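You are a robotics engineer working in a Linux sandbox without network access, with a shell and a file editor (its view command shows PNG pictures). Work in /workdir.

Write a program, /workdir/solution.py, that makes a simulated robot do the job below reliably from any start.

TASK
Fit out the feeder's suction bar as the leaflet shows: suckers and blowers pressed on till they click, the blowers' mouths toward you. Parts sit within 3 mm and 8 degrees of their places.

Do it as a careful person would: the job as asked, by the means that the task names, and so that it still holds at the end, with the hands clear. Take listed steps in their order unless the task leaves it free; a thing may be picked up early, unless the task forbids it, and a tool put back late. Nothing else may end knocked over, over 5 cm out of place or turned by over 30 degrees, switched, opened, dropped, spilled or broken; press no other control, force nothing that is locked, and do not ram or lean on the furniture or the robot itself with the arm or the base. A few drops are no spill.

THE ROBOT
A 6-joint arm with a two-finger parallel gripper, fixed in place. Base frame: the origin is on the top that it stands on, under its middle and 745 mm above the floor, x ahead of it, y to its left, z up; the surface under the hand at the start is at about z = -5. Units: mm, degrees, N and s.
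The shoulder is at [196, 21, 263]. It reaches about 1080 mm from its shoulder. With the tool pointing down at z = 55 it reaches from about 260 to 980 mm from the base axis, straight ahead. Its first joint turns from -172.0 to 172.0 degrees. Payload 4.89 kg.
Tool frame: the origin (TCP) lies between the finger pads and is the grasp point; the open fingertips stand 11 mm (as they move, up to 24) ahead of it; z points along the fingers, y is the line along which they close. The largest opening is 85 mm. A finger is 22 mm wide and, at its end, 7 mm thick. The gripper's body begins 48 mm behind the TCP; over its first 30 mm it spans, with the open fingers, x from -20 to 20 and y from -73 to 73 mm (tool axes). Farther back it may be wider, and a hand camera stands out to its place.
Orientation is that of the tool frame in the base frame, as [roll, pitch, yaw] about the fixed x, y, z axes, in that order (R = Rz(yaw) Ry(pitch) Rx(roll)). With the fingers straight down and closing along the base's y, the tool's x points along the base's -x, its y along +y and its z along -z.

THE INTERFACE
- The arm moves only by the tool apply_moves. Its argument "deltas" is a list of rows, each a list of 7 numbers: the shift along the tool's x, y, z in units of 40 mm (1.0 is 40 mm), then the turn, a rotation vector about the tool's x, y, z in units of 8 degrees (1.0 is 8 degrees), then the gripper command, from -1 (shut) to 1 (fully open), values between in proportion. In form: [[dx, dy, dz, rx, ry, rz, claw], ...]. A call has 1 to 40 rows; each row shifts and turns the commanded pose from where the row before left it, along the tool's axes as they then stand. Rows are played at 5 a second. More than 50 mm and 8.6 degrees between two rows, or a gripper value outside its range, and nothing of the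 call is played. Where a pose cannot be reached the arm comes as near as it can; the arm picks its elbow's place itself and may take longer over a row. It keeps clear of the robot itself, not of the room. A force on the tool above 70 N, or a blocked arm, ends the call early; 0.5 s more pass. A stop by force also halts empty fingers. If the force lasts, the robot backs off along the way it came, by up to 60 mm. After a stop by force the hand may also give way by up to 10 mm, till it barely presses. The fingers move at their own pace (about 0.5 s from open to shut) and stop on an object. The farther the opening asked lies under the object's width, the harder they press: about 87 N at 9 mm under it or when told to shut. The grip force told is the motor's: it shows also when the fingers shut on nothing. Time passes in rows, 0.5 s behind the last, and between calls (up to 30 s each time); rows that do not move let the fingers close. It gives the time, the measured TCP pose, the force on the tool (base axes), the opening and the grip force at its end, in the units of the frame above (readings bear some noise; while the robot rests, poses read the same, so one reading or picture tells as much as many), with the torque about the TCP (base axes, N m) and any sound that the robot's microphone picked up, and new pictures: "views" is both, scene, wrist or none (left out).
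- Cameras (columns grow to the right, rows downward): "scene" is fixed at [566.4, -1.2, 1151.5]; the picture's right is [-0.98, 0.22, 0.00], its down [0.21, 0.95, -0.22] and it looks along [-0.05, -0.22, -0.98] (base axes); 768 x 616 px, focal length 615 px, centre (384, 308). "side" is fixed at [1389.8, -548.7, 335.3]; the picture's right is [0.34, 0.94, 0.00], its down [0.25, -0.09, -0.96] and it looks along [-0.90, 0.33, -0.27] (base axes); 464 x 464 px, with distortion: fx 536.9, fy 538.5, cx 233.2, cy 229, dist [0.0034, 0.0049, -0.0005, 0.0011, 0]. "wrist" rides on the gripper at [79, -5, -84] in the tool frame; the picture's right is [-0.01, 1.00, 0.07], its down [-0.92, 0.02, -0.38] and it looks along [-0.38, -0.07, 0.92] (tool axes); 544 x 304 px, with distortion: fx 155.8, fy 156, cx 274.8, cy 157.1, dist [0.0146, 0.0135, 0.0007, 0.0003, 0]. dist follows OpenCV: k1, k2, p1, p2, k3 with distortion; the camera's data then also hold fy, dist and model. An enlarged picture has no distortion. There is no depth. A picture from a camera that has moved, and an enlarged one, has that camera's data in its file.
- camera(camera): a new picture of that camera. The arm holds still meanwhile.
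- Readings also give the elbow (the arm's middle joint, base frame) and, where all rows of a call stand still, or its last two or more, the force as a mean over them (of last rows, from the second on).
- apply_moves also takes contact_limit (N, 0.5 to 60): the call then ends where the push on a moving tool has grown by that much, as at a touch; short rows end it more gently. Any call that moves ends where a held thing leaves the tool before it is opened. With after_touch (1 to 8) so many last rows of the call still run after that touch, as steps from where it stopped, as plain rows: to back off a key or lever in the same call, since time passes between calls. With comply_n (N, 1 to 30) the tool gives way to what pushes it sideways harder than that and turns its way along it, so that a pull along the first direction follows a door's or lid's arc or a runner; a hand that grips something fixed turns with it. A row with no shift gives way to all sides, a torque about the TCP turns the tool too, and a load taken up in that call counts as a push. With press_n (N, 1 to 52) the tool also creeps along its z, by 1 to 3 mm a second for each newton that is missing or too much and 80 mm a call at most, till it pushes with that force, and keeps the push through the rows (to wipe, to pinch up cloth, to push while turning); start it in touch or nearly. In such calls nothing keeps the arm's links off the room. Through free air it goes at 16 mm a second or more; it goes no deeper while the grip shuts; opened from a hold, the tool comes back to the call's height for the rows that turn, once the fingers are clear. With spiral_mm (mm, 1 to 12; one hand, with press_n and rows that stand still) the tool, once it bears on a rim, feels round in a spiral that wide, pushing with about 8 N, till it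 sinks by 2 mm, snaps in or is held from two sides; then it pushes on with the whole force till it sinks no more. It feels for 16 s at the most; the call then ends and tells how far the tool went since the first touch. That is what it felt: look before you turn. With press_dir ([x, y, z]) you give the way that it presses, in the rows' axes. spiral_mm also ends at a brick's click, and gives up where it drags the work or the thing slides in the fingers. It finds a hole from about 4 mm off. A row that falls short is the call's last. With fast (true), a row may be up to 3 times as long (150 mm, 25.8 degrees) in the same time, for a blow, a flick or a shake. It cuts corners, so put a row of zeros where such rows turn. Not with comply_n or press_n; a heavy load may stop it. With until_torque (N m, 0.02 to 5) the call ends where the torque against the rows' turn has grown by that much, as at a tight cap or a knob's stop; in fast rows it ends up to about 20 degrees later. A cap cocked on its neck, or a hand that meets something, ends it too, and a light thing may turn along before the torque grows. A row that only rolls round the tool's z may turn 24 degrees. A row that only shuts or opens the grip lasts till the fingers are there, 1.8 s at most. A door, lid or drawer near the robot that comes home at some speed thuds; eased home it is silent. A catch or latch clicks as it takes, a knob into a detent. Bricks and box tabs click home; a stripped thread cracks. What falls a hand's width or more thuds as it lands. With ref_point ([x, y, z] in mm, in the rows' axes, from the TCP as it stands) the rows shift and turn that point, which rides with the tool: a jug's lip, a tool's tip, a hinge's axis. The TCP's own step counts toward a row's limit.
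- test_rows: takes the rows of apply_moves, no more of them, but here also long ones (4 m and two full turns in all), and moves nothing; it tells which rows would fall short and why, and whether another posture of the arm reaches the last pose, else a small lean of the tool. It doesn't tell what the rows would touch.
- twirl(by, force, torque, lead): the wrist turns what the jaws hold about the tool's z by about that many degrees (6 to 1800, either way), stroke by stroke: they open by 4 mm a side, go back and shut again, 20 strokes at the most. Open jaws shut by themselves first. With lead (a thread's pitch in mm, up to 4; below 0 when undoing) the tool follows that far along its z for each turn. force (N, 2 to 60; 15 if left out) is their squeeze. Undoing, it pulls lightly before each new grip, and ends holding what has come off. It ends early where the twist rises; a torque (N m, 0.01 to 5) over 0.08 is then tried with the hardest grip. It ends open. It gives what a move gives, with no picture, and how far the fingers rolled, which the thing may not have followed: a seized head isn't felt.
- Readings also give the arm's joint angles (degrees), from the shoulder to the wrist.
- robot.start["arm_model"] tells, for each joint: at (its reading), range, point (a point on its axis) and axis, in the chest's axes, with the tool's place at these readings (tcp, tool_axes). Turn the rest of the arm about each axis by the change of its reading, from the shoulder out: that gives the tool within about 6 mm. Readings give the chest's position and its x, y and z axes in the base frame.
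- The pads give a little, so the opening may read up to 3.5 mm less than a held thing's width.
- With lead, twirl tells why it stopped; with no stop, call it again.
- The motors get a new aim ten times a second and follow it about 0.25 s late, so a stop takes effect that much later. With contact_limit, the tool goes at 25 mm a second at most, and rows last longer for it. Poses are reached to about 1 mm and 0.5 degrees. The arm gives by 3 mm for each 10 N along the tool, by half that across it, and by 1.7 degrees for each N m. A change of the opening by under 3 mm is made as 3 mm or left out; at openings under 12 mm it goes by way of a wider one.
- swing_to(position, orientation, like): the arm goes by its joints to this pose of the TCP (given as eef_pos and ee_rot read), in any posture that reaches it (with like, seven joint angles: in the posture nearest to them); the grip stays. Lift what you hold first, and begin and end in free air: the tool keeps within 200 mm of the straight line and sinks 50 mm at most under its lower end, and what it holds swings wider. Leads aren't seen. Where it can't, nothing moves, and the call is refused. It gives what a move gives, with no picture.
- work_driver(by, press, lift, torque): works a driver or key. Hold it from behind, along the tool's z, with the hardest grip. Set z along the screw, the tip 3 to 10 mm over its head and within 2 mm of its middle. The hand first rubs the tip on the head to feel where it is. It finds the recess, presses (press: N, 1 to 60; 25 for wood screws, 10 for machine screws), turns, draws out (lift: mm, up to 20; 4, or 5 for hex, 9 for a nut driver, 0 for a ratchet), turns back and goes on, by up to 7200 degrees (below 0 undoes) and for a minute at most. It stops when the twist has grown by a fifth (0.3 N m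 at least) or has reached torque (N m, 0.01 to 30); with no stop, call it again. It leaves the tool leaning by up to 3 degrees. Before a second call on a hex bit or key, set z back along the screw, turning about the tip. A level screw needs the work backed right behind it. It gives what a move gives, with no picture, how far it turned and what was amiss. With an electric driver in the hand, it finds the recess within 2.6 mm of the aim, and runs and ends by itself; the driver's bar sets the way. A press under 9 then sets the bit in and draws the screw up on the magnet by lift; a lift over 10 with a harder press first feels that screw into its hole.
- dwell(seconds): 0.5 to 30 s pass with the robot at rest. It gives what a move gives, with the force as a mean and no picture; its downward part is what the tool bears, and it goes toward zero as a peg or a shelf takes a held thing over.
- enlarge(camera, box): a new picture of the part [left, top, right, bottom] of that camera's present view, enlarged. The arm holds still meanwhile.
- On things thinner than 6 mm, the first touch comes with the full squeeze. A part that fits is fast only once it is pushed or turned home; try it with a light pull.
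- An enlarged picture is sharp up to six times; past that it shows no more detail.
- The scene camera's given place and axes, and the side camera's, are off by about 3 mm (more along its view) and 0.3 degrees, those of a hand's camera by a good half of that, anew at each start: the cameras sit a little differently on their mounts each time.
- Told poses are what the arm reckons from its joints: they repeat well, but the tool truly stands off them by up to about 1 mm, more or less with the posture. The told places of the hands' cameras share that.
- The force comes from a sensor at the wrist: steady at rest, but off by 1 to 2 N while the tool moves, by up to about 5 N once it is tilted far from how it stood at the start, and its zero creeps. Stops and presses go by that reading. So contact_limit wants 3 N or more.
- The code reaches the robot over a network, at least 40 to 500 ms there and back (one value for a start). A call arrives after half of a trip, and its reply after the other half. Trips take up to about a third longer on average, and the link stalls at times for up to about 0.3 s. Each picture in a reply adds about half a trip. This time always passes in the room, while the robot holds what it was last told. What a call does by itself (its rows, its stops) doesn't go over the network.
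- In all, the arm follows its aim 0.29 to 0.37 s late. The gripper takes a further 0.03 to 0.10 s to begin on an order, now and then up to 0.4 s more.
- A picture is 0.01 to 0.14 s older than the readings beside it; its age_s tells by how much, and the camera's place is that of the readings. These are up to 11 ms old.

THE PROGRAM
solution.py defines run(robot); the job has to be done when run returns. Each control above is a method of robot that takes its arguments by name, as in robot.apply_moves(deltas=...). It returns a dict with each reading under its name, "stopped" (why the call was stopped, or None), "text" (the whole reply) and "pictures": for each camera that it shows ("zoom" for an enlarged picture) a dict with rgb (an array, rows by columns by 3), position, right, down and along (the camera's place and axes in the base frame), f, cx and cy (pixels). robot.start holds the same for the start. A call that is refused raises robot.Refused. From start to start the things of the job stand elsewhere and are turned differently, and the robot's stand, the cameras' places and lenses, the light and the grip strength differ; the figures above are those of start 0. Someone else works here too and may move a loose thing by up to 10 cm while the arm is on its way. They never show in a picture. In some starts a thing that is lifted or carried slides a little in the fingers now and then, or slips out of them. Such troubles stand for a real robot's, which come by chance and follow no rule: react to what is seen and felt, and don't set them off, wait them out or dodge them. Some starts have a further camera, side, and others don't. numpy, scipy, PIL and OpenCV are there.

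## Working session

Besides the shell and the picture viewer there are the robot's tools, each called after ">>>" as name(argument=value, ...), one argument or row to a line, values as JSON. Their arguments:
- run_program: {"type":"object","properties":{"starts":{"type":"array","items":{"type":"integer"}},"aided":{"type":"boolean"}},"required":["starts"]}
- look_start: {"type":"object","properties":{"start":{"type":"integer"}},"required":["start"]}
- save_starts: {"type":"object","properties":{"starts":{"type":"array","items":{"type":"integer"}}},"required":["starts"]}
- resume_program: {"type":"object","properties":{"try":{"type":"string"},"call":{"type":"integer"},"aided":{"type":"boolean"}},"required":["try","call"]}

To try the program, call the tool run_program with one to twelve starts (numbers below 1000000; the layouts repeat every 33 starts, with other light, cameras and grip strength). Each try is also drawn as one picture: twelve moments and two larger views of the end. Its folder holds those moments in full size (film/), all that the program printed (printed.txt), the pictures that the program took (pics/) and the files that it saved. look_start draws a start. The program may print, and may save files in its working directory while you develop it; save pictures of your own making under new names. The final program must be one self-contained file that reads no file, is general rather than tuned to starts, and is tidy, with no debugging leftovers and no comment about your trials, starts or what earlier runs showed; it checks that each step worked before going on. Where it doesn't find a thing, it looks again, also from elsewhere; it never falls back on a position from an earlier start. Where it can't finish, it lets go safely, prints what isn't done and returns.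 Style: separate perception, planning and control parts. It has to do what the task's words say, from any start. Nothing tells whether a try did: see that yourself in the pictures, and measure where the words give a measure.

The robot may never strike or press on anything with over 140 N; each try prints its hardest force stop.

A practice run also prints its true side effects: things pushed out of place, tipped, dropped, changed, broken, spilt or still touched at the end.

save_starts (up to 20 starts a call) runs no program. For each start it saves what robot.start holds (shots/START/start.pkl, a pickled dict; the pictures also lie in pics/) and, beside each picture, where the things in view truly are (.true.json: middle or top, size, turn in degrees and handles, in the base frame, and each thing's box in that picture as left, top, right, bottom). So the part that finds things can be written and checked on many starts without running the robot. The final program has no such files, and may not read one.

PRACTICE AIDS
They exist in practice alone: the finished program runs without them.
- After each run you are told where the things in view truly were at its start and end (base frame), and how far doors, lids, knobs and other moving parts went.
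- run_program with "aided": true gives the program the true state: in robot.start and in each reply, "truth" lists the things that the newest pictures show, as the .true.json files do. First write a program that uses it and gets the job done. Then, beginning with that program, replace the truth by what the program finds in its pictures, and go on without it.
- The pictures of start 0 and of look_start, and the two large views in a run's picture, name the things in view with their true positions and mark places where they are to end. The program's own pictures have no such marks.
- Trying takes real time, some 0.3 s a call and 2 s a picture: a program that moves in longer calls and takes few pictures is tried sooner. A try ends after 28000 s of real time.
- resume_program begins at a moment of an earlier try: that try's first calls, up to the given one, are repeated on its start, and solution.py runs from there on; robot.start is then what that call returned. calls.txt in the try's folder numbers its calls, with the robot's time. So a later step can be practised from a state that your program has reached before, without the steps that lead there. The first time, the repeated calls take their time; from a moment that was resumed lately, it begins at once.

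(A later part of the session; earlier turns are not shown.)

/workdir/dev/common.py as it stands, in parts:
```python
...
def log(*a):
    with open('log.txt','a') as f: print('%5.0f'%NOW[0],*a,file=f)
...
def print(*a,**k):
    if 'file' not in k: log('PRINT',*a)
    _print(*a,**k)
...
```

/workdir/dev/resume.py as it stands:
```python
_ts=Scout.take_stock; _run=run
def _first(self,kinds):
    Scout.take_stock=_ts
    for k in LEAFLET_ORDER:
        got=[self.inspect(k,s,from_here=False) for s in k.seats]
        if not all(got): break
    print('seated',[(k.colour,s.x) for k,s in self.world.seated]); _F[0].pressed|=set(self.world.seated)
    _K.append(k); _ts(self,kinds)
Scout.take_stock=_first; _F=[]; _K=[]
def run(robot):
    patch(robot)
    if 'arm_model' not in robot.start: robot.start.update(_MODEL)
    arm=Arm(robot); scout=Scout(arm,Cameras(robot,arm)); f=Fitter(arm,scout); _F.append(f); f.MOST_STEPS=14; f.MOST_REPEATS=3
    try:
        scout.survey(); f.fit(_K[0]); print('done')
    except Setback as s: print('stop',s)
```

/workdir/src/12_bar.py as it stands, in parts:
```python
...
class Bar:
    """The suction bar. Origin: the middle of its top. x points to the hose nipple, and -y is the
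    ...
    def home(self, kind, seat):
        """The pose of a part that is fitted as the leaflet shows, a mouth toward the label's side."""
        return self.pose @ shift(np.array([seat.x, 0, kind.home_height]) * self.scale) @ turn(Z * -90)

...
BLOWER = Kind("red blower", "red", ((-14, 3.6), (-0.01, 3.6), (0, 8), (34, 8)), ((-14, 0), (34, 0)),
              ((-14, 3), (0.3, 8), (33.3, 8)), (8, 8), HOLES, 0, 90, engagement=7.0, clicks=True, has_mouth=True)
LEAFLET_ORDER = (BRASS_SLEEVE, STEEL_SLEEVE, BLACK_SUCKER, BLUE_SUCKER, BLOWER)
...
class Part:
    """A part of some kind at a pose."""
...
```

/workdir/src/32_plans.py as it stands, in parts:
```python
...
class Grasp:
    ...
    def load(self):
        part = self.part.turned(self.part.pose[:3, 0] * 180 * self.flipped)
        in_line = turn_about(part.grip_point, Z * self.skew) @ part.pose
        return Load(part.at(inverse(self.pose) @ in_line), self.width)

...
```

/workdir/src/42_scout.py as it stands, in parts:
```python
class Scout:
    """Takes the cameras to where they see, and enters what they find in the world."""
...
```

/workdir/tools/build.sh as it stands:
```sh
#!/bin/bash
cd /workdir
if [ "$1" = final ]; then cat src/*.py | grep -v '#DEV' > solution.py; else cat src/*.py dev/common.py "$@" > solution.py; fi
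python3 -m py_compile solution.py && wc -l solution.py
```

>>> resume_program(
  try="038_start47",
  call=279,
  aided=true,
)

```text
start 47: the program ran to its end; ended at 676 s after 134 calls; force stops 0; side effects: none; picture: runs/045_start47/film.png
truly, at the start (base frame, mm): long brass sleeve middle [492.0, -7.0, 7.0], turned -79.0 degrees; short steel sleeve middle [374.0, 183.0, 2.0], turned 48.0 degrees; long brass sleeve middle [458.0, 287.0, 7.0], turned 83.0 degrees; short steel sleeve middle [552.0, 65.0, 2.0], turned 14.0 degrees; big black sucker middle [348.0, 271.0, 5.0], turned 125.0 degrees; small blue sucker middle [257.0, 207.0, 5.0], turned 69.0 degrees; red blower middle [468.0, 209.0, 3.0], turned -93.0 degrees; big black sucker middle [686.0, 150.0, 5.0], turned -10.0 degrees; small blue sucker middle [621.0, 92.0, 5.0], turned 95.0 degrees; red blower middle [772.0, 394.0, 3.0], turned -166.0 degrees
truly, at the end (base frame, mm): long brass sleeve middle [630.0, 297.0, 53.0], turned -46.0 degrees; short steel sleeve middle [558.0, 229.0, 48.0], turned 49.0 degrees; long brass sleeve middle [450.0, 126.0, 53.0], turned 67.0 degrees; short steel sleeve middle [522.0, 195.0, 48.0], turned 29.0 degrees; big black sucker middle [450.0, 126.0, 77.0], turned -81.0 degrees; small blue sucker middle [257.0, 207.0, 5.0], turned 69.0 degrees; red blower middle [468.0, 209.0, 3.0], turned -93.0 degrees; big black sucker middle [630.0, 298.0, 77.0], turned 25.0 degrees; small blue sucker middle [621.0, 92.0, 5.0], turned 95.0 degrees; red blower middle [772.0, 394.0, 3.0], turned -166.0 degrees; drilled block middle [380.0, -120.0, 3.0], turned -135.0 degrees; leaflet middle [762.0, -65.0, 117.0], turned -139.0 degrees
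seated [('brass', -125), ('brass', 125), ('steel', -25), ('steel', 25), ('black', -125)]
done
```

>>> resume_program(
  try="037_start47",
  call=106,
  aided=true,
)

```text
start 47: the program ran to its end; ended at 407 s after 146 calls; force stops 0; side effects: none; picture: runs/046_start47/film.png
truly, at the start (base frame, mm): long brass sleeve middle [492.0, -7.0, 7.0], turned -79.0 degrees; short steel sleeve middle [374.0, 183.0, 2.0], turned 48.0 degrees; long brass sleeve middle [458.0, 287.0, 7.0], turned 83.0 degrees; short steel sleeve middle [552.0, 65.0, 2.0], turned 14.0 degrees; big black sucker middle [348.0, 271.0, 5.0], turned 125.0 degrees; small blue sucker middle [257.0, 207.0, 5.0], turned 69.0 degrees; red blower middle [468.0, 209.0, 3.0], turned -93.0 degrees; big black sucker middle [686.0, 150.0, 5.0], turned -10.0 degrees; small blue sucker middle [621.0, 92.0, 5.0], turned 95.0 degrees; red blower middle [772.0, 394.0, 3.0], turned -166.0 degrees
truly, at the end (base frame, mm): long brass sleeve middle [630.0, 297.0, 53.0], turned 88.0 degrees; short steel sleeve middle [374.0, 183.0, 2.0], turned 48.0 degrees; long brass sleeve middle [450.0, 126.0, 53.0], turned 67.0 degrees; short steel sleeve middle [552.0, 65.0, 2.0], turned 14.0 degrees; big black sucker middle [348.0, 271.0, 5.0], turned 125.0 degrees; small blue sucker middle [257.0, 207.0, 5.0], turned 69.0 degrees; red blower middle [468.0, 209.0, 3.0], turned -93.0 degrees; big black sucker middle [686.0, 150.0, 5.0], turned -10.0 degrees; small blue sucker middle [621.0, 92.0, 5.0], turned 95.0 degrees; red blower middle [772.0, 394.0, 3.0], turned -166.0 degrees; leaflet middle [762.0, -65.0, 117.0], turned -139.0 degrees; drilled block middle [380.0, -120.0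, 3.0], turned -135.0 degrees
seated [('brass', 125)]
done
```

>>> resume_program(
  try="037_start48",
  call=492,
  aided=true,
)

```text
start 48: the program ran to its end; ended at 787 s after 23 calls; force stops 0; side effects: none; picture: runs/047_start48/film.png
truly, at the start (base frame, mm): long brass sleeve middle [609.0, -73.0, 7.0], turned -15.0 degrees; short steel sleeve middle [671.0, -413.0, 3.0], turned 6.0 degrees; long brass sleeve middle [474.0, -293.0, 7.0], turned -31.0 degrees; short steel sleeve middle [316.0, 46.0, 3.0], turned -93.0 degrees; big black sucker middle [748.0, -307.0, 6.0], turned 142.0 degrees; small blue sucker middle [634.0, -279.0, 6.0], turned -128.0 degrees; red blower middle [387.0, 30.0, 4.0], turned 135.0 degrees; big black sucker middle [592.0, -321.0, 6.0], turned 158.0 degrees; small blue sucker middle [948.0, -38.0, 6.0], turned -79.0 degrees; red blower middle [730.0, -155.0, 4.0], turned -61.0 degrees; leaflet middle [697.0, 81.0, 118.0], turned -42.0 degrees; drilled block middle [884.0, -214.0, 4.0], turned 17.0 degrees
truly, at the end (base frame, mm): long brass sleeve middle [473.0, -83.0, 50.0], turned -29.0 degrees; short steel sleeve middle [588.0, -161.0, 45.0], turned 20.0 degrees; long brass sleeve middle [664.0, -213.0, 50.0], turned -16.0 degrees; short steel sleeve middle [549.0, -135.0, 45.0], turned -108.0 degrees; big black sucker middle [473.0, -83.0, 73.0], turned 142.0 degrees; small blue sucker middle [588.0, -161.0, 63.0], turned -130.0 degrees; red blower middle [622.0, -194.0, 48.0], turned -33.0 degrees; big black sucker middle [664.0, -213.0, 73.0], turned 173.0 degrees; small blue sucker middle [549.0, -135.0, 63.0], turned -154.0 degrees; red blower middle [656.0, -143.0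, 6.0], turned 11.0 degrees
stop the suction bar was not found
```

>>> resume_program(
  try="038_start48",
  call=507,
  aided=true,
)

```text
start 48: the program ran to its end; ended at 779 s after 23 calls; force stops 0; side effects: none; picture: runs/048_start48/film.png
truly, at the start (base frame, mm): long brass sleeve middle [609.0, -73.0, 7.0], turned -15.0 degrees; short steel sleeve middle [671.0, -413.0, 3.0], turned 6.0 degrees; long brass sleeve middle [474.0, -293.0, 7.0], turned -31.0 degrees; short steel sleeve middle [316.0, 46.0, 3.0], turned -93.0 degrees; big black sucker middle [748.0, -307.0, 6.0], turned 142.0 degrees; small blue sucker middle [634.0, -279.0, 6.0], turned -128.0 degrees; red blower middle [387.0, 30.0, 4.0], turned 135.0 degrees; big black sucker middle [592.0, -321.0, 6.0], turned 158.0 degrees; small blue sucker middle [948.0, -38.0, 6.0], turned -79.0 degrees; red blower middle [730.0, -155.0, 4.0], turned -61.0 degrees; leaflet middle [697.0, 81.0, 118.0], turned -42.0 degrees; drilled block middle [884.0, -214.0, 4.0], turned 17.0 degrees
truly, at the end (base frame, mm): long brass sleeve middle [473.0, -83.0, 50.0], turned -30.0 degrees; short steel sleeve middle [588.0, -160.0, 45.0], turned 20.0 degrees; long brass sleeve middle [664.0, -213.0, 50.0], turned -16.0 degrees; short steel sleeve middle [549.0, -135.0, 45.0], turned -109.0 degrees; big black sucker middle [473.0, -83.0, 73.0], turned 139.0 degrees; small blue sucker middle [549.0, -135.0, 63.0], turned -79.0 degrees; red blower middle [622.0, -194.0, 48.0], turned -33.0 degrees; big black sucker middle [664.0, -213.0, 73.0], turned 173.0 degrees; small blue sucker middle [588.0, -161.0, 63.0], turned -154.0 degrees; red blower middle [1016.0, -24.0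, 4.0], turned -159.0 degrees
stop the suction bar was not found
```

```bash
cd /workdir; grep -v " fit[0-9]\|held" runs/045_start47/log.txt | grep "fetch\|deliver\|hover\|grip\|slant\|jab" | cut -c1-150; grep "lead" runs/046_start47/log.txt | tail -12 | cut -c1-120
cat > /tmp/t.py <<'EOF'
import pickle,re,sys
D=pickle.load(open('runs/%s/dump1.pkl'%sys.argv[1],'rb'))
off=re.search(r'bar felt.*\[(.*)\]',open('runs/%s/log.txt'%sys.argv[1]).read()).group(1).split()
print("Scout._find_bar=lambda s:Bar(np.array(%r),%r)"%(D['bar'][0].tolist(),float(D['bar'][1])))
print("def _mb(s): s.cameras.offsets['wrist']+=np.array([%s])\nScout._measure_bar=_mb"%','.join(off))
EOF
python3 /tmp/t.py 038_start48 > /tmp/bar48.py; tools/build.sh dev/resume.py /tmp/bar48.py
```

```text
  535 fetch black [383.7 204.9   4.6] tilt 180 yaw 30 lean 58 w 36
  551    hover [384.6 203.7   4.6] moved [ 0.9 -1.2  0. ] merit 0.67 ERR [-0.4 -1.3 -0.4] tilt 180/180
  564    grip 30.4 of 35.7, 3 N [-1.2  1.5  0.8]
  565 deliver BENCH yaw 16 lean -38 descent 45.0
  580    hover [462.3 320.6   8. ] moved [ -4.7 -16.2  -3.7] merit 0.34 ERR [2.3 3.6 3. ] tilt 60/0
  580 fetch black [462.3 320.6   8. ] tilt 60 yaw 10 lean -37 w 36
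  584    hover [459.  316.1   4.6] moved [-3.3 -4.5 -3.4] merit 0.57 ERR [-1.  -0.9 -0.4] tilt 0/0
  584 fetch black [459.  316.1   4.6] tilt 0 yaw 15 lean 0 w 36
  589    hover [459.1 316.2   4.6] moved [0.1 0.  0. ] merit 0.93 ERR [-0.9 -0.8 -0.4] tilt 0/0
  602    grip 30.4 of 35.7, 3 N [ 0.3 -0.1  0.7]
  603 deliver 125 yaw -15 lean 0 descent 33.9
  617    depth 7.6 side [-0.4 -0.5] F [-0.9  0.3  4. ] grip 35.7 32
  646    slant [-17.9  -3.   -0. ] 
  672    jab 40
  328    lead scene brass [ 359. -151.] merit 0.00 ERR [-101.8 -263.6  -46.2] tilt 0/0
  328    lead wrist brass [ 357. -143.] merit 0.00 ERR [ -92.  -272.5  -46.2] tilt 0/0
  328    lead wrist brass [399. -99.] merit 0.00 ERR [ -49.4 -229.8  -46.2] tilt 0/0
  336    lead wrist brass [ 359. -151.] merit 0.00 ERR [-100.3 -261.7  -46.2] tilt 0/0
  341    lead wrist brass [ 359. -151.] merit 0.01 ERR [ -87.6 -284.3  -46.2] tilt 0/0
  345    lead wrist brass [ 403. -101.] merit 0.00 ERR [ -37.6 -225.5  -46.2] tilt 0/0
  352    lead wrist brass [ 403. -101.] merit 0.00 ERR [ -37.  -221.8  -48.1] tilt 90/0
  359    lead wrist brass [640. 307.] merit 0.00 ERR [54.5 39.5  1.5] tilt 0/89
  359    lead wrist brass [625. 293.] merit 0.00 ERR [61.6 47.8  1.5] tilt 0/89
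  359    lead wrist brass [611. 279.] merit 0.00 ERR [44.4 31.6  1.5] tilt 0/89
  359    lead wrist brass [596. 266.] merit 0.00 ERR [17.9  6.5  1.5] tilt 0/89
  359    lead wrist brass [582. 252.] merit 0.68 ERR [-1.5 -0.2 -0.5] tilt 90/89
2462 solution.py
```

>>> resume_program(
  try="037_start48",
  call=492,
  aided=true,
)

```text
start 48: the program ran to its end; ended at 1314 s after 512 calls; force stops 0; side effects: none; picture: runs/049_start48/film.png
truly, at the start (base frame, mm): long brass sleeve middle [609.0, -73.0, 7.0], turned -15.0 degrees; short steel sleeve middle [671.0, -413.0, 3.0], turned 6.0 degrees; long brass sleeve middle [474.0, -293.0, 7.0], turned -31.0 degrees; short steel sleeve middle [316.0, 46.0, 3.0], turned -93.0 degrees; big black sucker middle [748.0, -307.0, 6.0], turned 142.0 degrees; small blue sucker middle [634.0, -279.0, 6.0], turned -128.0 degrees; red blower middle [387.0, 30.0, 4.0], turned 135.0 degrees; big black sucker middle [592.0, -321.0, 6.0], turned 158.0 degrees; small blue sucker middle [948.0, -38.0, 6.0], turned -79.0 degrees; red blower middle [730.0, -155.0, 4.0], turned -61.0 degrees; leaflet middle [697.0, 81.0, 118.0], turned -42.0 degrees; drilled block middle [884.0, -214.0, 4.0], turned 17.0 degrees
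truly, at the end (base frame, mm): long brass sleeve middle [473.0, -83.0, 50.0], turned -29.0 degrees; short steel sleeve middle [588.0, -161.0, 45.0], turned 20.0 degrees; long brass sleeve middle [664.0, -213.0, 50.0], turned -16.0 degrees; short steel sleeve middle [549.0, -135.0, 45.0], turned -108.0 degrees; big black sucker middle [473.0, -83.0, 73.0], turned 142.0 degrees; small blue sucker middle [588.0, -161.0, 63.0], turned -130.0 degrees; red blower middle [622.0, -194.0, 48.0], turned -33.0 degrees; big black sucker middle [664.0, -213.0, 73.0], turned 173.0 degrees; small blue sucker middle [549.0, -135.0, 63.0], turned -154.0 degrees; red blower middle [656.0, -143.0, 6.0], turned 11.0 degrees; drilled block middle [884.0, -214.0, 4.0], turned 17.0 degrees; leaflet middle [697.0, 81.0, 118.0], turned -42.0 degrees; feeder spares pack middle [1100.0, -147.0, 23.0], turned -20.0 degrees
seated [('brass', -125), ('brass', 125)]
short steel sleeve: none is in sight and within reach
short steel sleeve: none is in sight and within reach
short steel sleeve: none is in sight and within reach
stop gave up on the short steel sleeves
```

>>> resume_program(
  try="038_start48",
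  call=507,
  aided=true,
)

```text
start 48: the program ran to its end; ended at 1262 s after 505 calls; force stops 0; side effects: none; picture: runs/050_start48/film.png
truly, at the start (base frame, mm): long brass sleeve middle [609.0, -73.0, 7.0], turned -15.0 degrees; short steel sleeve middle [671.0, -413.0, 3.0], turned 6.0 degrees; long brass sleeve middle [474.0, -293.0, 7.0], turned -31.0 degrees; short steel sleeve middle [316.0, 46.0, 3.0], turned -93.0 degrees; big black sucker middle [748.0, -307.0, 6.0], turned 142.0 degrees; small blue sucker middle [634.0, -279.0, 6.0], turned -128.0 degrees; red blower middle [387.0, 30.0, 4.0], turned 135.0 degrees; big black sucker middle [592.0, -321.0, 6.0], turned 158.0 degrees; small blue sucker middle [948.0, -38.0, 6.0], turned -79.0 degrees; red blower middle [730.0, -155.0, 4.0], turned -61.0 degrees; leaflet middle [697.0, 81.0, 118.0], turned -42.0 degrees; drilled block middle [884.0, -214.0, 4.0], turned 17.0 degrees
truly, at the end (base frame, mm): long brass sleeve middle [473.0, -83.0, 50.0], turned -30.0 degrees; short steel sleeve middle [588.0, -160.0, 45.0], turned 20.0 degrees; long brass sleeve middle [664.0, -213.0, 50.0], turned -16.0 degrees; short steel sleeve middle [549.0, -135.0, 45.0], turned -109.0 degrees; big black sucker middle [473.0, -83.0, 73.0], turned 139.0 degrees; small blue sucker middle [549.0, -135.0, 63.0], turned -79.0 degrees; red blower middle [622.0, -194.0, 48.0], turned -33.0 degrees; big black sucker middle [664.0, -213.0, 73.0], turned 173.0 degrees; small blue sucker middle [588.0, -161.0, 63.0], turned -154.0 degrees; red blower middle [1016.0, -24.0, 4.0], turned -159.0 degrees; drilled block middle [884.0, -214.0, 4.0], turned 17.0 degrees; leaflet middle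 [697.0, 81.0, 118.0], turned -42.0 degrees; feeder spares pack middle [1100.0, -147.0, 23.0], turned -20.0 degrees
seated [('brass', -125), ('brass', 125)]
short steel sleeve: none is in sight and within reach
short steel sleeve: none is in sight and within reach
short steel sleeve: none is in sight and within reach
stop gave up on the short steel sleeves
```

```bash
cd /workdir; grep "lead wrist steel" runs/049_start48/log.txt runs/050_start48/log.txt | sed 's/.*merit //' | cut -c1-4 | sort | uniq -c | tail -4; cat >> /tmp/bar48.py <<'EOF'
def _first(self,kinds):
    Scout.take_stock=_ts; w=self.world
    for k in LEAFLET_ORDER:
        for s in k.seats:
            if not (k is BLOWER and s.x<0): w.seated[k,s]=Part(k,w.bar.home(k,s),w.bar.scale)
    _F[0].pressed|=set(w.seated); _K.append(BLOWER); _ts(self,kinds)
Scout.take_stock=_first
EOF
tools/build.sh dev/resume.py /tmp/bar48.py
```

```text
      2 0.09
      2 0.10
      1 0.11
      1 0.12
2469 solution.py
```

>>> resume_program(
  try="037_start48",
  call=492,
  aided=true,
)

```text
start 48: the program ran to its end; ended at 998 s after 142 calls; force stops 0; side effects: none; picture: runs/051_start48/film.png
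truly, at the start (base frame, mm): long brass sleeve middle [609.0, -73.0, 7.0], turned -15.0 degrees; short steel sleeve middle [671.0, -413.0, 3.0], turned 6.0 degrees; long brass sleeve middle [474.0, -293.0, 7.0], turned -31.0 degrees; short steel sleeve middle [316.0, 46.0, 3.0], turned -93.0 degrees; big black sucker middle [748.0, -307.0, 6.0], turned 142.0 degrees; small blue sucker middle [634.0, -279.0, 6.0], turned -128.0 degrees; red blower middle [387.0, 30.0, 4.0], turned 135.0 degrees; big black sucker middle [592.0, -321.0, 6.0], turned 158.0 degrees; small blue sucker middle [948.0, -38.0, 6.0], turned -79.0 degrees; red blower middle [730.0, -155.0, 4.0], turned -61.0 degrees; leaflet middle [697.0, 81.0, 118.0], turned -42.0 degrees; drilled block middle [884.0, -214.0, 4.0], turned 17.0 degrees
truly, at the end (base frame, mm): long brass sleeve middle [473.0, -83.0, 50.0], turned -29.0 degrees; short steel sleeve middle [588.0, -161.0, 45.0], turned 20.0 degrees; long brass sleeve middle [664.0, -213.0, 50.0], turned -16.0 degrees; short steel sleeve middle [549.0, -135.0, 45.0], turned -108.0 degrees; big black sucker middle [473.0, -83.0, 73.0], turned 142.0 degrees; small blue sucker middle [588.0, -161.0, 63.0], turned -130.0 degrees; red blower middle [622.0, -194.0, 48.0], turned -33.0 degrees; big black sucker middle [664.0, -213.0, 73.0], turned 173.0 degrees; small blue sucker middle [549.0, -135.0, 63.0], turned -154.0 degrees; red blower middle [507.0, -115.0, 47.0], turned -35.0 degrees; leaflet middle [697.0, 81.0, 118.0], turned -42.0 degrees; drilled block middle [884.0, -214.0, 4.0], turned 17.0 degrees
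done
```

>>> resume_program(
  try="038_start48",
  call=507,
  aided=true,
)

```text
start 48: the program ran to its end; ended at 1044 s after 176 calls; force stops 0; side effects: none; picture: runs/052_start48/film.png
truly, at the start (base frame, mm): long brass sleeve middle [609.0, -73.0, 7.0], turned -15.0 degrees; short steel sleeve middle [671.0, -413.0, 3.0], turned 6.0 degrees; long brass sleeve middle [474.0, -293.0, 7.0], turned -31.0 degrees; short steel sleeve middle [316.0, 46.0, 3.0], turned -93.0 degrees; big black sucker middle [748.0, -307.0, 6.0], turned 142.0 degrees; small blue sucker middle [634.0, -279.0, 6.0], turned -128.0 degrees; red blower middle [387.0, 30.0, 4.0], turned 135.0 degrees; big black sucker middle [592.0, -321.0, 6.0], turned 158.0 degrees; small blue sucker middle [948.0, -38.0, 6.0], turned -79.0 degrees; red blower middle [730.0, -155.0, 4.0], turned -61.0 degrees; leaflet middle [697.0, 81.0, 118.0], turned -42.0 degrees; drilled block middle [884.0, -214.0, 4.0], turned 17.0 degrees
truly, at the end (base frame, mm): long brass sleeve middle [473.0, -83.0, 50.0], turned -30.0 degrees; short steel sleeve middle [588.0, -160.0, 45.0], turned 20.0 degrees; long brass sleeve middle [664.0, -213.0, 50.0], turned -16.0 degrees; short steel sleeve middle [549.0, -135.0, 45.0], turned -109.0 degrees; big black sucker middle [473.0, -83.0, 73.0], turned 139.0 degrees; small blue sucker middle [549.0, -135.0, 63.0], turned -79.0 degrees; red blower middle [622.0, -194.0, 48.0], turned -33.0 degrees; big black sucker middle [664.0, -213.0, 73.0], turned 173.0 degrees; small blue sucker middle [588.0, -161.0, 63.0], turned -154.0 degrees; red blower middle [507.0, -115.0, 47.0], turned -34.0 degrees; leaflet middle [697.0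, 81.0, 118.0], turned -42.0 degrees; drilled block middle [884.0, -214.0, 4.0], turned 17.0 degrees
red blower: none is in sight and within reach
done
```

```bash
cd /workdir; for d in runs/051* runs/052*; do grep -A3 " drag " $d/log.txt | cut -c1-150 | head -16; done; tools/build.sh dev/resume.py
```

```text
  800 drag [ 646.6 -144.5    2.8] by [-21.9  33.4   0. ] yaw -90 lean 0
  817    touch [-0.2 -0.6 -3.5] [-1.3  1.   5.2]
  820    dragged [-9.  13.1 -4. ] [0.1 1.  1.8]
  822       fit003 red sup 0.29 (True, 90)
--
  831 drag [ 642.4 -136.     2.8] by [-21.9  33.4   0. ] yaw -90 lean 0
  848    touch [-0.3 -0.1 -5.5] [-1.4  0.9  5.6]
  852    dragged [-20.9  31.8  -5.4] [ 2.5 -2.6  4.4]
  855       fit006 red sup 0.19 (True, 90)
  822 drag [1025.2  -27.7    2.8] by [-39.3  -7.5   0. ] yaw -90 lean -24
  839    touch [-0.1 -0.2 -5.4] [-0.1 -0.7  5.1]
  843    dragged [-38.4  -6.9  -8.4] [ 0.6 -0.2  0.2]
  846       fit005 red sup 0.68 (True, 90)
--
  849 drag [1016.3  -28.8    2.8] by [-39.3  -7.5   0. ] yaw -90 lean -24
  862    touch [ 0.2  0.2 -5.6] [-0.2 -0.   4.9]
  865    dragged [-38.6  -7.5  -7.8] [ 0.2  0.2 -0.7]
  872       fit007 red sup 0.73 (True, 90)
--
  876 drag [1009.5  -29.3    2.8] by [-39.3  -7.5   0. ] yaw -90 lean -24
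  894    touch [ 0.6  0.5 -5.5] [-0.2  0.2  3.7]
  897    dragged [-36.2  -6.   -7.3] [-0.3  0.2 -0.1]
  904       fit009 red sup 0.70 (True, 90)
2459 solution.py
```

>>> resume_program(
  try="037_start43",
  call=83,
  aided=true,
)

```text
start 43: the program ran to its end; ended at 305 s after 130 calls; force stops 0; side effects: none; picture: runs/053_start43/film.png
truly, at the start (base frame, mm): long brass sleeve middle [254.0, -468.0, 4.0], turned 58.0 degrees; short steel sleeve middle [315.0, -744.0, -1.0], turned 6.0 degrees; long brass sleeve middle [515.0, -571.0, 4.0], turned 143.0 degrees; short steel sleeve middle [134.0, -232.0, -1.0], turned 85.0 degrees; big black sucker middle [369.0, -140.0, 2.0], turned 58.0 degrees; small blue sucker middle [260.0, -217.0, 2.0], turned 95.0 degrees; red blower middle [424.0, -723.0, 0.0], turned -119.0 degrees; big black sucker middle [188.0, -323.0, 2.0], turned -116.0 degrees; small blue sucker middle [457.0, -618.0, 2.0], turned 28.0 degrees; red blower middle [491.0, -481.0, 0.0], turned -84.0 degrees
truly, at the end (base frame, mm): long brass sleeve middle [319.0, -332.0, 49.0], turned 73.0 degrees; short steel sleeve middle [315.0, -744.0, -1.0], turned 6.0 degrees; long brass sleeve middle [370.0, -573.0, 49.0], turned -168.0 degrees; short steel sleeve middle [134.0, -232.0, -1.0], turned 85.0 degrees; big black sucker middle [369.0, -140.0, 2.0], turned 58.0 degrees; small blue sucker middle [260.0, -217.0, 2.0], turned 95.0 degrees; red blower middle [424.0, -723.0, 0.0], turned -119.0 degrees; big black sucker middle [188.0, -323.0, 2.0], turned -116.0 degrees; small blue sucker middle [457.0, -618.0, 2.0], turned 28.0 degrees; red blower middle [491.0, -481.0, 0.0], turned -84.0 degrees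; drilled block middle [560.0, -754.0, 0.0], turned -65.0 degrees; leaflet middle [630.0, -290.0, 133.0], turned -84.0 degrees; tall can with yellow ink middle [205.0, -875.0, 67.0], turned 75.0 degrees
seated [('brass', -125)]
done
```

```bash
cd /workdir; tools/build.sh
```

```text
2443 solution.py
```

>>> run_program(
  starts=[43,66,69,70,71,72,73,74,75,76,77,78],
  aided=true,
)

```text
start 43: the program ran to its end; ended at 910 s after 600 calls; force stops 0; side effects: none; picture: runs/054_start43/film.png
truly, at the start (base frame, mm): long brass sleeve middle [254.0, -468.0, 4.0], turned 58.0 degrees; short steel sleeve middle [315.0, -744.0, -1.0], turned 6.0 degrees; long brass sleeve middle [515.0, -571.0, 4.0], turned 143.0 degrees; short steel sleeve middle [134.0, -232.0, -1.0], turned 85.0 degrees; big black sucker middle [369.0, -140.0, 2.0], turned 58.0 degrees; small blue sucker middle [260.0, -217.0, 2.0], turned 95.0 degrees; red blower middle [424.0, -723.0, 0.0], turned -119.0 degrees; big black sucker middle [188.0, -323.0, 2.0], turned -116.0 degrees; small blue sucker middle [457.0, -618.0, 2.0], turned 28.0 degrees; red blower middle [491.0, -481.0, 0.0], turned -84.0 degrees
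truly, at the end (base frame, mm): long brass sleeve middle [320.0, -332.0, 49.0], turned 73.0 degrees; short steel sleeve middle [350.0, -477.0, 44.0], turned 21.0 degrees; long brass sleeve middle [371.0, -573.0, 49.0], turned 128.0 degrees; short steel sleeve middle [340.0, -429.0, 44.0], turned 85.0 degrees; big black sucker middle [371.0, -573.0, 73.0], turned 28.0 degrees; small blue sucker middle [340.0, -428.0, 63.0], turned 93.0 degrees; red blower middle [322.0, -382.0, 46.0], turned -78.0 degrees; big black sucker middle [319.0, -332.0, 73.0], turned -103.0 degrees; small blue sucker middle [350.0, -477.0, 63.0], turned 27.0 degrees; red blower middle [353.0, -527.0, 46.0], turned -77.0 degrees; leaflet middle [630.0, -290.0, 133.0], turned -84.0 degrees; drilled block middle [560.0, -754.0, 0.0], turned -65.0 degrees; tall can with yellow ink middle [205.0, -875.0, 67.0], turned 75.0 degrees
red blower: it has shifted in the fingers
the suction bar is fitted out

start 66: the program ran to its end; ended at 647 s after 490 calls; force stops 0; side effects: none; picture: runs/054_start66/film.png
truly, at the start (base frame, mm): long brass sleeve middle [531.0, -80.0, 8.0], turned -132.0 degrees; short steel sleeve middle [798.0, -338.0, 3.0], turned -162.0 degrees; long brass sleeve middle [112.0, -311.0, 8.0], turned 65.0 degrees; short steel sleeve middle [934.0, -396.0, 3.0], turned -165.0 degrees; big black sucker middle [629.0, -336.0, 6.0], turned -65.0 degrees; small blue sucker middle [488.0, -339.0, 6.0], turned 119.0 degrees; red blower middle [539.0, -190.0, 4.0], turned -35.0 degrees; big black sucker middle [336.0, -355.0, 6.0], turned 108.0 degrees; small blue sucker middle [366.0, -296.0, 6.0], turned -114.0 degrees; red blower middle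 [471.0, -104.0, 4.0], turned -9.0 degrees; spray bottle middle [791.0, -96.0, 130.0], turned 10.0 degrees
truly, at the end (base frame, mm): long brass sleeve middle [416.0, -253.0, 53.0], turned -162.0 degrees; short steel sleeve middle [563.0, -250.0, 49.0], turned -163.0 degrees; long brass sleeve middle [662.0, -249.0, 53.0], turned 123.0 degrees; short steel sleeve middle [513.0, -251.0, 49.0], turned 180.0 degrees; big black sucker middle [661.0, -248.0, 77.0], turned -51.0 degrees; small blue sucker middle [563.0, -250.0, 68.0], turned 89.0 degrees; red blower middle [612.0, -241.0, 51.0], turned -179.0 degrees; big black sucker middle [415.0, -253.0, 77.0], turned 123.0 degrees; small blue sucker middle [514.0, -251.0, 68.0], turned -99.0 degrees; red blower middle [464.0, -244.0, 50.0], turned -179.0 degrees; drilled block middle [261.0, -407.0, 4.0], turned 148.0 degrees; leaflet middle [666.0, -576.0, 129.0], turned -169.0 degrees; spray bottle middle [791.0, -96.0, 130.0], turned 10.0 degrees
the suction bar is fitted out

start 69: the program ran to its end; ended at 953 s after 539 calls; force stops 1, the hardest at 78 N; side effects: none; picture: runs/054_start69/film.png
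truly, at the start (base frame, mm): long brass sleeve middle [568.0, 163.0, 10.0], turned 106.0 degrees; short steel sleeve middle [569.0, 115.0, 5.0], turned 121.0 degrees; long brass sleeve middle [477.0, 127.0, 10.0], turned 64.0 degrees; short steel sleeve middle [714.0, 19.0, 5.0], turned -13.0 degrees; big black sucker middle [479.0, -174.0, 8.0], turned 177.0 degrees; small blue sucker middle [433.0, -106.0, 8.0], turned 99.0 degrees; red blower middle [747.0, 117.0, 6.0], turned -71.0 degrees; big black sucker middle [672.0, -104.0, 8.0], turned -16.0 degrees; small blue sucker middle [517.0, 42.0, 8.0], turned -102.0 degrees; red blower middle [301.0, 169.0, 6.0], turned 2.0 degrees
truly, at the end (base frame, mm): long brass sleeve middle [660.0, 44.0, 55.0], turned 91.0 degrees; short steel sleeve middle [517.0, 9.0, 50.0], turned 105.0 degrees; long brass sleeve middle [422.0, -14.0, 55.0], turned 33.0 degrees; short steel sleeve middle [564.0, 20.0, 50.0], turned -14.0 degrees; big black sucker middle [422.0, -15.0, 79.0], turned -167.0 degrees; small blue sucker middle [564.0, 20.0, 69.0], turned 175.0 degrees; red blower middle [610.0, 40.0, 53.0], turned -166.0 degrees; big black sucker middle [660.0, 44.0, 79.0], turned 0.0 degrees; small blue sucker middle [517.0, 9.0, 69.0], turned -103.0 degrees; red blower middle [468.0, 4.0, 52.0], turned -166.0 degrees; drilled block middle [302.0, -111.0, 6.0], turned 41.0 degrees; leaflet middle [575.0, -286.0, 127.0], turned -170.0 degrees
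the suction bar is fitted out

start 70: the program ran to its end; ended at 650 s after 465 calls; force stops 0; side effects: none; picture: runs/054_start70/film.png
truly, at the start (base frame, mm): 
truly, at the end (base frame, mm): 
the suction bar is fitted out

start 71: the program ran to its end; ended at 711 s after 475 calls; force stops 0; side effects: none; picture: runs/054_start71/film.png
truly, at the start (base frame, mm): long brass sleeve middle [106.0, -372.0, 5.0], turned 165.0 degrees; short steel sleeve middle [634.0, -462.0, 0.0], turned 75.0 degrees; long brass sleeve middle [755.0, -490.0, 5.0], turned -169.0 degrees; short steel sleeve middle [402.0, -274.0, 0.0], turned 51.0 degrees; big black sucker middle [222.0, -307.0, 3.0], turned 175.0 degrees; small blue sucker middle [571.0, -616.0, 3.0], turned -133.0 degrees; red blower middle [676.0, -222.0, 1.0], turned -27.0 degrees; big black sucker middle [385.0, -180.0, 3.0], turned -82.0 degrees; small blue sucker middle [481.0, -462.0, 3.0], turned 173.0 degrees; red blower middle [606.0, -439.0, 1.0], turned 140.0 degrees
truly, at the end (base frame, mm): long brass sleeve middle [325.0, -308.0, 51.0], turned -150.0 degrees; short steel sleeve middle [471.0, -340.0, 46.0], turned 76.0 degrees; long brass sleeve middle [568.0, -362.0, 51.0], turned -169.0 degrees; short steel sleeve middle [423.0, -330.0, 46.0], turned 52.0 degrees; big black sucker middle [568.0, -362.0, 75.0], turned -156.0 degrees; small blue sucker middle [471.0, -340.0, 65.0], turned -132.0 degrees; red blower middle [518.0, -359.0, 49.0], turned -12.0 degrees; big black sucker middle [325.0, -308.0, 75.0], turned -97.0 degrees; small blue sucker middle [422.0, -330.0, 65.0], turned 171.0 degrees; red blower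 middle [372.0, -327.0, 48.0], turned -11.0 degrees; drilled block middle [814.0, -280.0, 1.0], turned -47.0 degrees
small blue sucker: the fingers did not get hold of it
small blue sucker: it is not where it was seen
the suction bar is fitted out

start 72: the program ran to its end; ended at 932 s after 555 calls; force stops 0; side effects: none; picture: runs/054_start72/film.png
truly, at the start (base frame, mm): long brass sleeve middle [771.0, 435.0, 10.0], turned 74.0 degrees; short steel sleeve middle [331.0, -198.0, 5.0], turned 32.0 degrees; long brass sleeve middle [338.0, 51.0, 10.0], turned -106.0 degrees; short steel sleeve middle [232.0, 148.0, 5.0], turned -114.0 degrees; big black sucker middle [557.0, 1.0, 8.0], turned 49.0 degrees; small blue sucker middle [802.0, 179.0, 8.0], turned -70.0 degrees; red blower middle [412.0, -220.0, 6.0], turned 55.0 degrees; big black sucker middle [501.0, 247.0, 8.0], turned 180.0 degrees; small blue sucker middle [941.0, 233.0, 8.0], turned 36.0 degrees; red blower middle [476.0, -180.0, 6.0], turned -113.0 degrees; steel pile corner middle [526.0, 467.0, 132.0], turned 81.0 degrees
truly, at the end (base frame, mm): long brass sleeve middle [657.0, 218.0, 55.0], turned 59.0 degrees; short steel sleeve middle [584.0, 153.0, 50.0], turned 95.0 degrees; long brass sleeve middle [473.0, 57.0, 55.0], turned -136.0 degrees; short steel sleeve middle [547.0, 121.0, 50.0], turned -130.0 degrees; big black sucker middle [473.0, 57.0, 79.0], turned 48.0 degrees; small blue sucker middle [584.0, 153.0, 69.0], turned -70.0 degrees; red blower middle [615.0, 192.0, 52.0], turned -139.0 degrees; big black sucker middle [657.0, 218.0, 79.0], turned -178.0 degrees; small blue sucker middle [547.0, 121.0, 69.0], turned 87.0 degrees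; red blower middle [505.0, 95.0, 52.0], turned -140.0 degrees; drilled block middle [431.0, -106.0, 17.0], turned -166.0 degrees; leaflet middle [862.0, -64.0, 138.0], turned -140.0 degrees
big black sucker: the fingers did not get hold of it
big black sucker: it is not where it was seen
red blower: stopped in row 8: the held thing left the tool; the commanded pose is now the measured one
a red blower slipped out of the fingers
a red blower slipped out of the fingers
a red blower slipped out of the fingers
red blower: stopped in row 6: the held thing left the tool; the commanded pose is now the measured one
a red blower slipped out of the fingers
the suction bar is fitted out

start 73: the program ran to its end; ended at 779 s after 508 calls; force stops 0; side effects: none; picture: runs/054_start73/film.png
truly, at the start (base frame, mm): long brass sleeve middle [537.0, -517.0, 9.0], turned -167.0 degrees; short steel sleeve middle [590.0, -456.0, 5.0], turned 2.0 degrees; long brass sleeve middle [452.0, -575.0, 9.0], turned -16.0 degrees; short steel sleeve middle [252.0, -171.0, 5.0], turned 69.0 degrees; big black sucker middle [351.0, -154.0, 7.0], turned -104.0 degrees; small blue sucker middle [343.0, -250.0, 7.0], turned 99.0 degrees; red blower middle [347.0, -444.0, 6.0], turned 39.0 degrees; big black sucker middle [169.0, -41.0, 7.0], turned -59.0 degrees; small blue sucker middle [547.0, -403.0, 7.0], turned 74.0 degrees; red blower middle [497.0, -351.0, 6.0], turned 171.0 degrees; leaflet middle [731.0, -315.0, 121.0], turned -56.0 degrees; drilled block middle [648.0, -574.0, 6.0], turned -38.0 degrees
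truly, at the end (base frame, mm): long brass sleeve middle [433.0, -491.0, 52.0], turned -152.0 degrees; short steel sleeve middle [386.0, -410.0, 48.0], turned -13.0 degrees; long brass sleeve middle [315.0, -289.0, 52.0], turned -46.0 degrees; short steel sleeve middle [362.0, -369.0, 48.0], turned 74.0 degrees; big black sucker middle [315.0, -288.0, 75.0], turned -120.0 degrees; small blue sucker middle [362.0, -369.0, 66.0], turned 133.0 degrees; red blower middle [403.0, -454.0, 50.0], turned -59.0 degrees; big black sucker middle [433.0, -491.0, 75.0], turned -90.0 degrees; small blue sucker middle [386.0, -410.0, 66.0], turned 57.0 degrees; red blower middle [332.0, -333.0, 50.0], turned -61.0 degrees; drilled block middle [648.0, -574.0, 6.0], turned -38.0 degrees; leaflet middle [731.0, -315.0, 121.0], turned -56.0 degrees
the suction bar is fitted out

start 74: the program ran to its end; ended at 763 s after 478 calls; force stops 0; side effects: none; picture: runs/054_start74/film.png
truly, at the start (base frame, mm): long brass sleeve middle [681.0, -552.0, 4.0], turned 20.0 degrees; short steel sleeve middle [225.0, -248.0, -1.0], turned -7.0 degrees; long brass sleeve middle [341.0, -410.0, 4.0], turned 6.0 degrees; short steel sleeve middle [507.0, -355.0, -1.0], turned -53.0 degrees; big black sucker middle [446.0, -229.0, 2.0], turned -177.0 degrees; small blue sucker middle [229.0, -129.0, 2.0], turned 102.0 degrees; red blower middle [543.0, -409.0, 0.0], turned 4.0 degrees; big black sucker middle [357.0, -261.0, 2.0], turned -117.0 degrees; small blue sucker middle [640.0, -387.0, 2.0], turned 169.0 degrees; red blower middle [499.0, -495.0, 0.0], turned 165.0 degrees; leaflet middle [592.0, -122.0, 122.0], turned -37.0 degrees
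truly, at the end (base frame, mm): 
the suction bar is fitted out

start 75: the program ran to its end; ended at 615 s after 429 calls; force stops 0; side effects: none; picture: runs/054_start75/film.png
truly, at the start (base frame, mm): long brass sleeve middle [103.0, 708.0, 4.0], turned 16.0 degrees; short steel sleeve middle [391.0, 289.0, -1.0], turned 163.0 degrees; long brass sleeve middle [255.0, 383.0, 4.0], turned -153.0 degrees; short steel sleeve middle [95.0, 335.0, -1.0], turned 2.0 degrees; big black sucker middle [24.0, 540.0, 2.0], turned -44.0 degrees; small blue sucker middle [154.0, 366.0, 2.0], turned -143.0 degrees; red blower middle [99.0, 935.0, 0.0], turned -72.0 degrees; big black sucker middle [27.0, 423.0, 2.0], turned 68.0 degrees; small blue sucker middle [74.0, 562.0, 2.0], turned 172.0 degrees; red blower middle [-153.0, 732.0, 0.0], turned 29.0 degrees; drilled block middle [320.0, 315.0, 0.0], turned -89.0 degrees; feeder spares pack middle [564.0, 203.0, 22.0], turned -34.0 degrees; leaflet middle [322.0, 722.0, 132.0], turned -77.0 degrees
truly, at the end (base frame, mm): long brass sleeve middle [108.0, 663.0, 49.0], turned 17.0 degrees; short steel sleeve middle [131.0, 569.0, 44.0], turned -151.0 degrees; long brass sleeve middle [167.0, 426.0, 49.0], turned -152.0 degrees; short steel sleeve middle [143.0, 521.0, 44.0], turned 1.0 degrees; big black sucker middle [107.0, 663.0, 73.0], turned -43.0 degrees; small blue sucker middle [143.0, 521.0, 63.0], turned -136.0 degrees; red blower middle [148.0, 471.0, 47.0], turned -73.0 degrees; big black sucker middle [167.0, 426.0, 73.0], turned 38.0 degrees; small blue sucker middle [131.0, 568.0, 63.0], turned 127.0 degrees; red blower middle [112.0, 614.0, 46.0], turned -76.0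 degrees; leaflet middle [322.0, 722.0, 132.0], turned -77.0 degrees; drilled block middle [320.0, 315.0, 0.0], turned -89.0 degrees
big black sucker: it is not where it was seen
a red blower slipped out of the fingers
the suction bar is fitted out

start 76: the program ran to its end; ended at 1101 s after 618 calls; force stops 0; side effects: none; picture: runs/054_start76/film.png
truly, at the start (base frame, mm): long brass sleeve middle [254.0, -468.0, 4.0], turned 58.0 degrees; short steel sleeve middle [315.0, -744.0, -1.0], turned 6.0 degrees; long brass sleeve middle [515.0, -571.0, 4.0], turned 143.0 degrees; short steel sleeve middle [134.0, -232.0, -1.0], turned 85.0 degrees; big black sucker middle [369.0, -140.0, 2.0], turned 58.0 degrees; small blue sucker middle [260.0, -217.0, 2.0], turned 95.0 degrees; red blower middle [425.0, -719.0, 0.0], turned -115.0 degrees; big black sucker middle [188.0, -323.0, 2.0], turned -116.0 degrees; small blue sucker middle [457.0, -618.0, 2.0], turned 28.0 degrees; red blower middle [491.0, -477.0, 0.0], turned -83.0 degrees; leaflet middle [630.0, -290.0, 133.0], turned -84.0 degrees; tall can with yellow ink middle [495.0, 117.0, 67.0], turned 96.0 degrees
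truly, at the end (base frame, mm): 
long brass sleeve: stopped in row 6: the held thing left the tool; the commanded pose is now the measured one
a long brass sleeve slipped out of the fingers
the suction bar is fitted out

start 77: the program ran to its end; ended at 927 s after 583 calls; force stops 0; side effects: none; picture: runs/054_start77/film.png
truly, at the start (base frame, mm): long brass sleeve middle [822.0, -91.0, 12.0], turned 67.0 degrees; short steel sleeve middle [370.0, -147.0, 7.0], turned 38.0 degrees; long brass sleeve middle [722.0, -124.0, 12.0], turned 86.0 degrees; short steel sleeve middle [389.0, -286.0, 7.0], turned 41.0 degrees; big black sucker middle [740.0, -242.0, 10.0], turned -173.0 degrees; small blue sucker middle [469.0, -221.0, 10.0], turned -82.0 degrees; red blower middle [547.0, -203.0, 8.0], turned -149.0 degrees; big black sucker middle [559.0, -310.0, 10.0], turned -122.0 degrees; small blue sucker middle [363.0, -243.0, 10.0], turned -69.0 degrees; red blower middle [498.0, -129.0, 8.0], turned 109.0 degrees; leaflet middle [634.0, -461.0, 133.0], turned -171.0 degrees; drilled block middle [256.0, -291.0, 8.0], turned 1.0 degrees
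truly, at the end (base frame, mm): long brass sleeve middle [407.0, -175.0, 57.0], turned 22.0 degrees; short steel sleeve middle [505.0, -169.0, 52.0], turned 52.0 degrees; long brass sleeve middle [652.0, -161.0, 57.0], turned 68.0 degrees; short steel sleeve middle [555.0, -166.0, 52.0], turned 69.0 degrees; big black sucker middle [407.0, -175.0, 81.0], turned 172.0 degrees; small blue sucker middle [505.0, -169.0, 71.0], turned -71.0 degrees; red blower middle [603.0, -155.0, 55.0], turned -177.0 degrees; big black sucker middle [652.0, -160.0, 81.0], turned -106.0 degrees; small blue sucker middle [554.0, -166.0, 71.0], turned -24.0 degrees; red blower middle [456.0, -163.0, 54.0], turned -178.0 degrees; drilled block middle [256.0, -291.0, 8.0], turned 1.0 degrees; leaflet middle [634.0, -461.0, 133.0], turned -171.0 degrees
red blower: stopped in row 15: the held thing left the tool; the commanded pose is now the measured one
a red blower slipped out of the fingers
red blower: the fingers did not get hold of it
the suction bar is fitted out

start 78: the program ran to its end; ended at 1168 s after 755 calls; force stops 0; side effects: none; picture: runs/054_start78/film.png
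truly, at the start (base frame, mm): long brass sleeve middle [1004.0, -38.0, 3.0], turned 165.0 degrees; short steel sleeve middle [731.0, 51.0, -1.0], turned -21.0 degrees; long brass sleeve middle [364.0, -125.0, 3.0], turned 113.0 degrees; short steel sleeve middle [231.0, -285.0, -1.0], turned -90.0 degrees; big black sucker middle [960.0, 54.0, 1.0], turned -42.0 degrees; small blue sucker middle [479.0, -247.0, 1.0], turned 153.0 degrees; red blower middle [847.0, 40.0, -1.0], turned -75.0 degrees; big black sucker middle [737.0, -118.0, 1.0], turned -174.0 degrees; small blue sucker middle [504.0, -178.0, 1.0], turned -169.0 degrees; red blower middle [592.0, 8.0, -1.0], turned 16.0 degrees; leaflet middle [617.0, 195.0, 120.0], turned 19.0 degrees; drier bottle middle [309.0, 35.0, 102.0], turned -11.0 degrees; drilled block middle [837.0, 93.0, 0.0], turned 14.0 degrees
truly, at the end (base frame, mm): long brass sleeve middle [684.0, -48.0, 46.0], turned 149.0 degrees; short steel sleeve middle [593.0, -69.0, 42.0], turned -33.0 degrees; long brass sleeve middle [456.0, -102.0, 46.0], turned 127.0 degrees; short steel sleeve middle [547.0, -80.0, 42.0], turned 135.0 degrees; big black sucker middle [456.0, -102.0, 69.0], turned -102.0 degrees; small blue sucker middle [547.0, -80.0, 60.0], turned 167.0 degrees; red blower middle [504.0, -99.0, 44.0], turned 13.0 degrees; big black sucker middle [684.0, -47.0, 69.0], turned -174.0 degrees; small blue sucker middle [593.0, -69.0, 60.0], turned 122.0 degrees; red blower middle [640.0, -65.0, 44.0], turned 11.0 degrees; leaflet middle [617.0, 195.0, 120.0], turned 19.0 degrees; drilled block middle [837.0, 93.0, 0.0], turned 14.0 degrees; drier bottle middle [309.0, 35.0, 102.0], turned -11.0 degrees
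short steel sleeve: stopped in row 9: the held thing left the tool; the commanded pose is now the measured one
a short steel sleeve slipped out of the fingers
small blue sucker: it did not go on its seat
small blue sucker: it does not show on its seat
small blue sucker: the fingers did not get hold of it
small blue sucker: the fingers did not get hold of it
small blue sucker: the fingers did not get hold of it
small blue sucker: the fingers did not get hold of it
small blue sucker: the fingers did not get hold of it
small blue sucker: the fingers did not get hold of it
a small blue sucker slipped out of the fingers
red blower: stopped in row 7: the held thing left the tool; the commanded pose is now the measured one
a red blower slipped out of the fingers
the suction bar is fitted out
```

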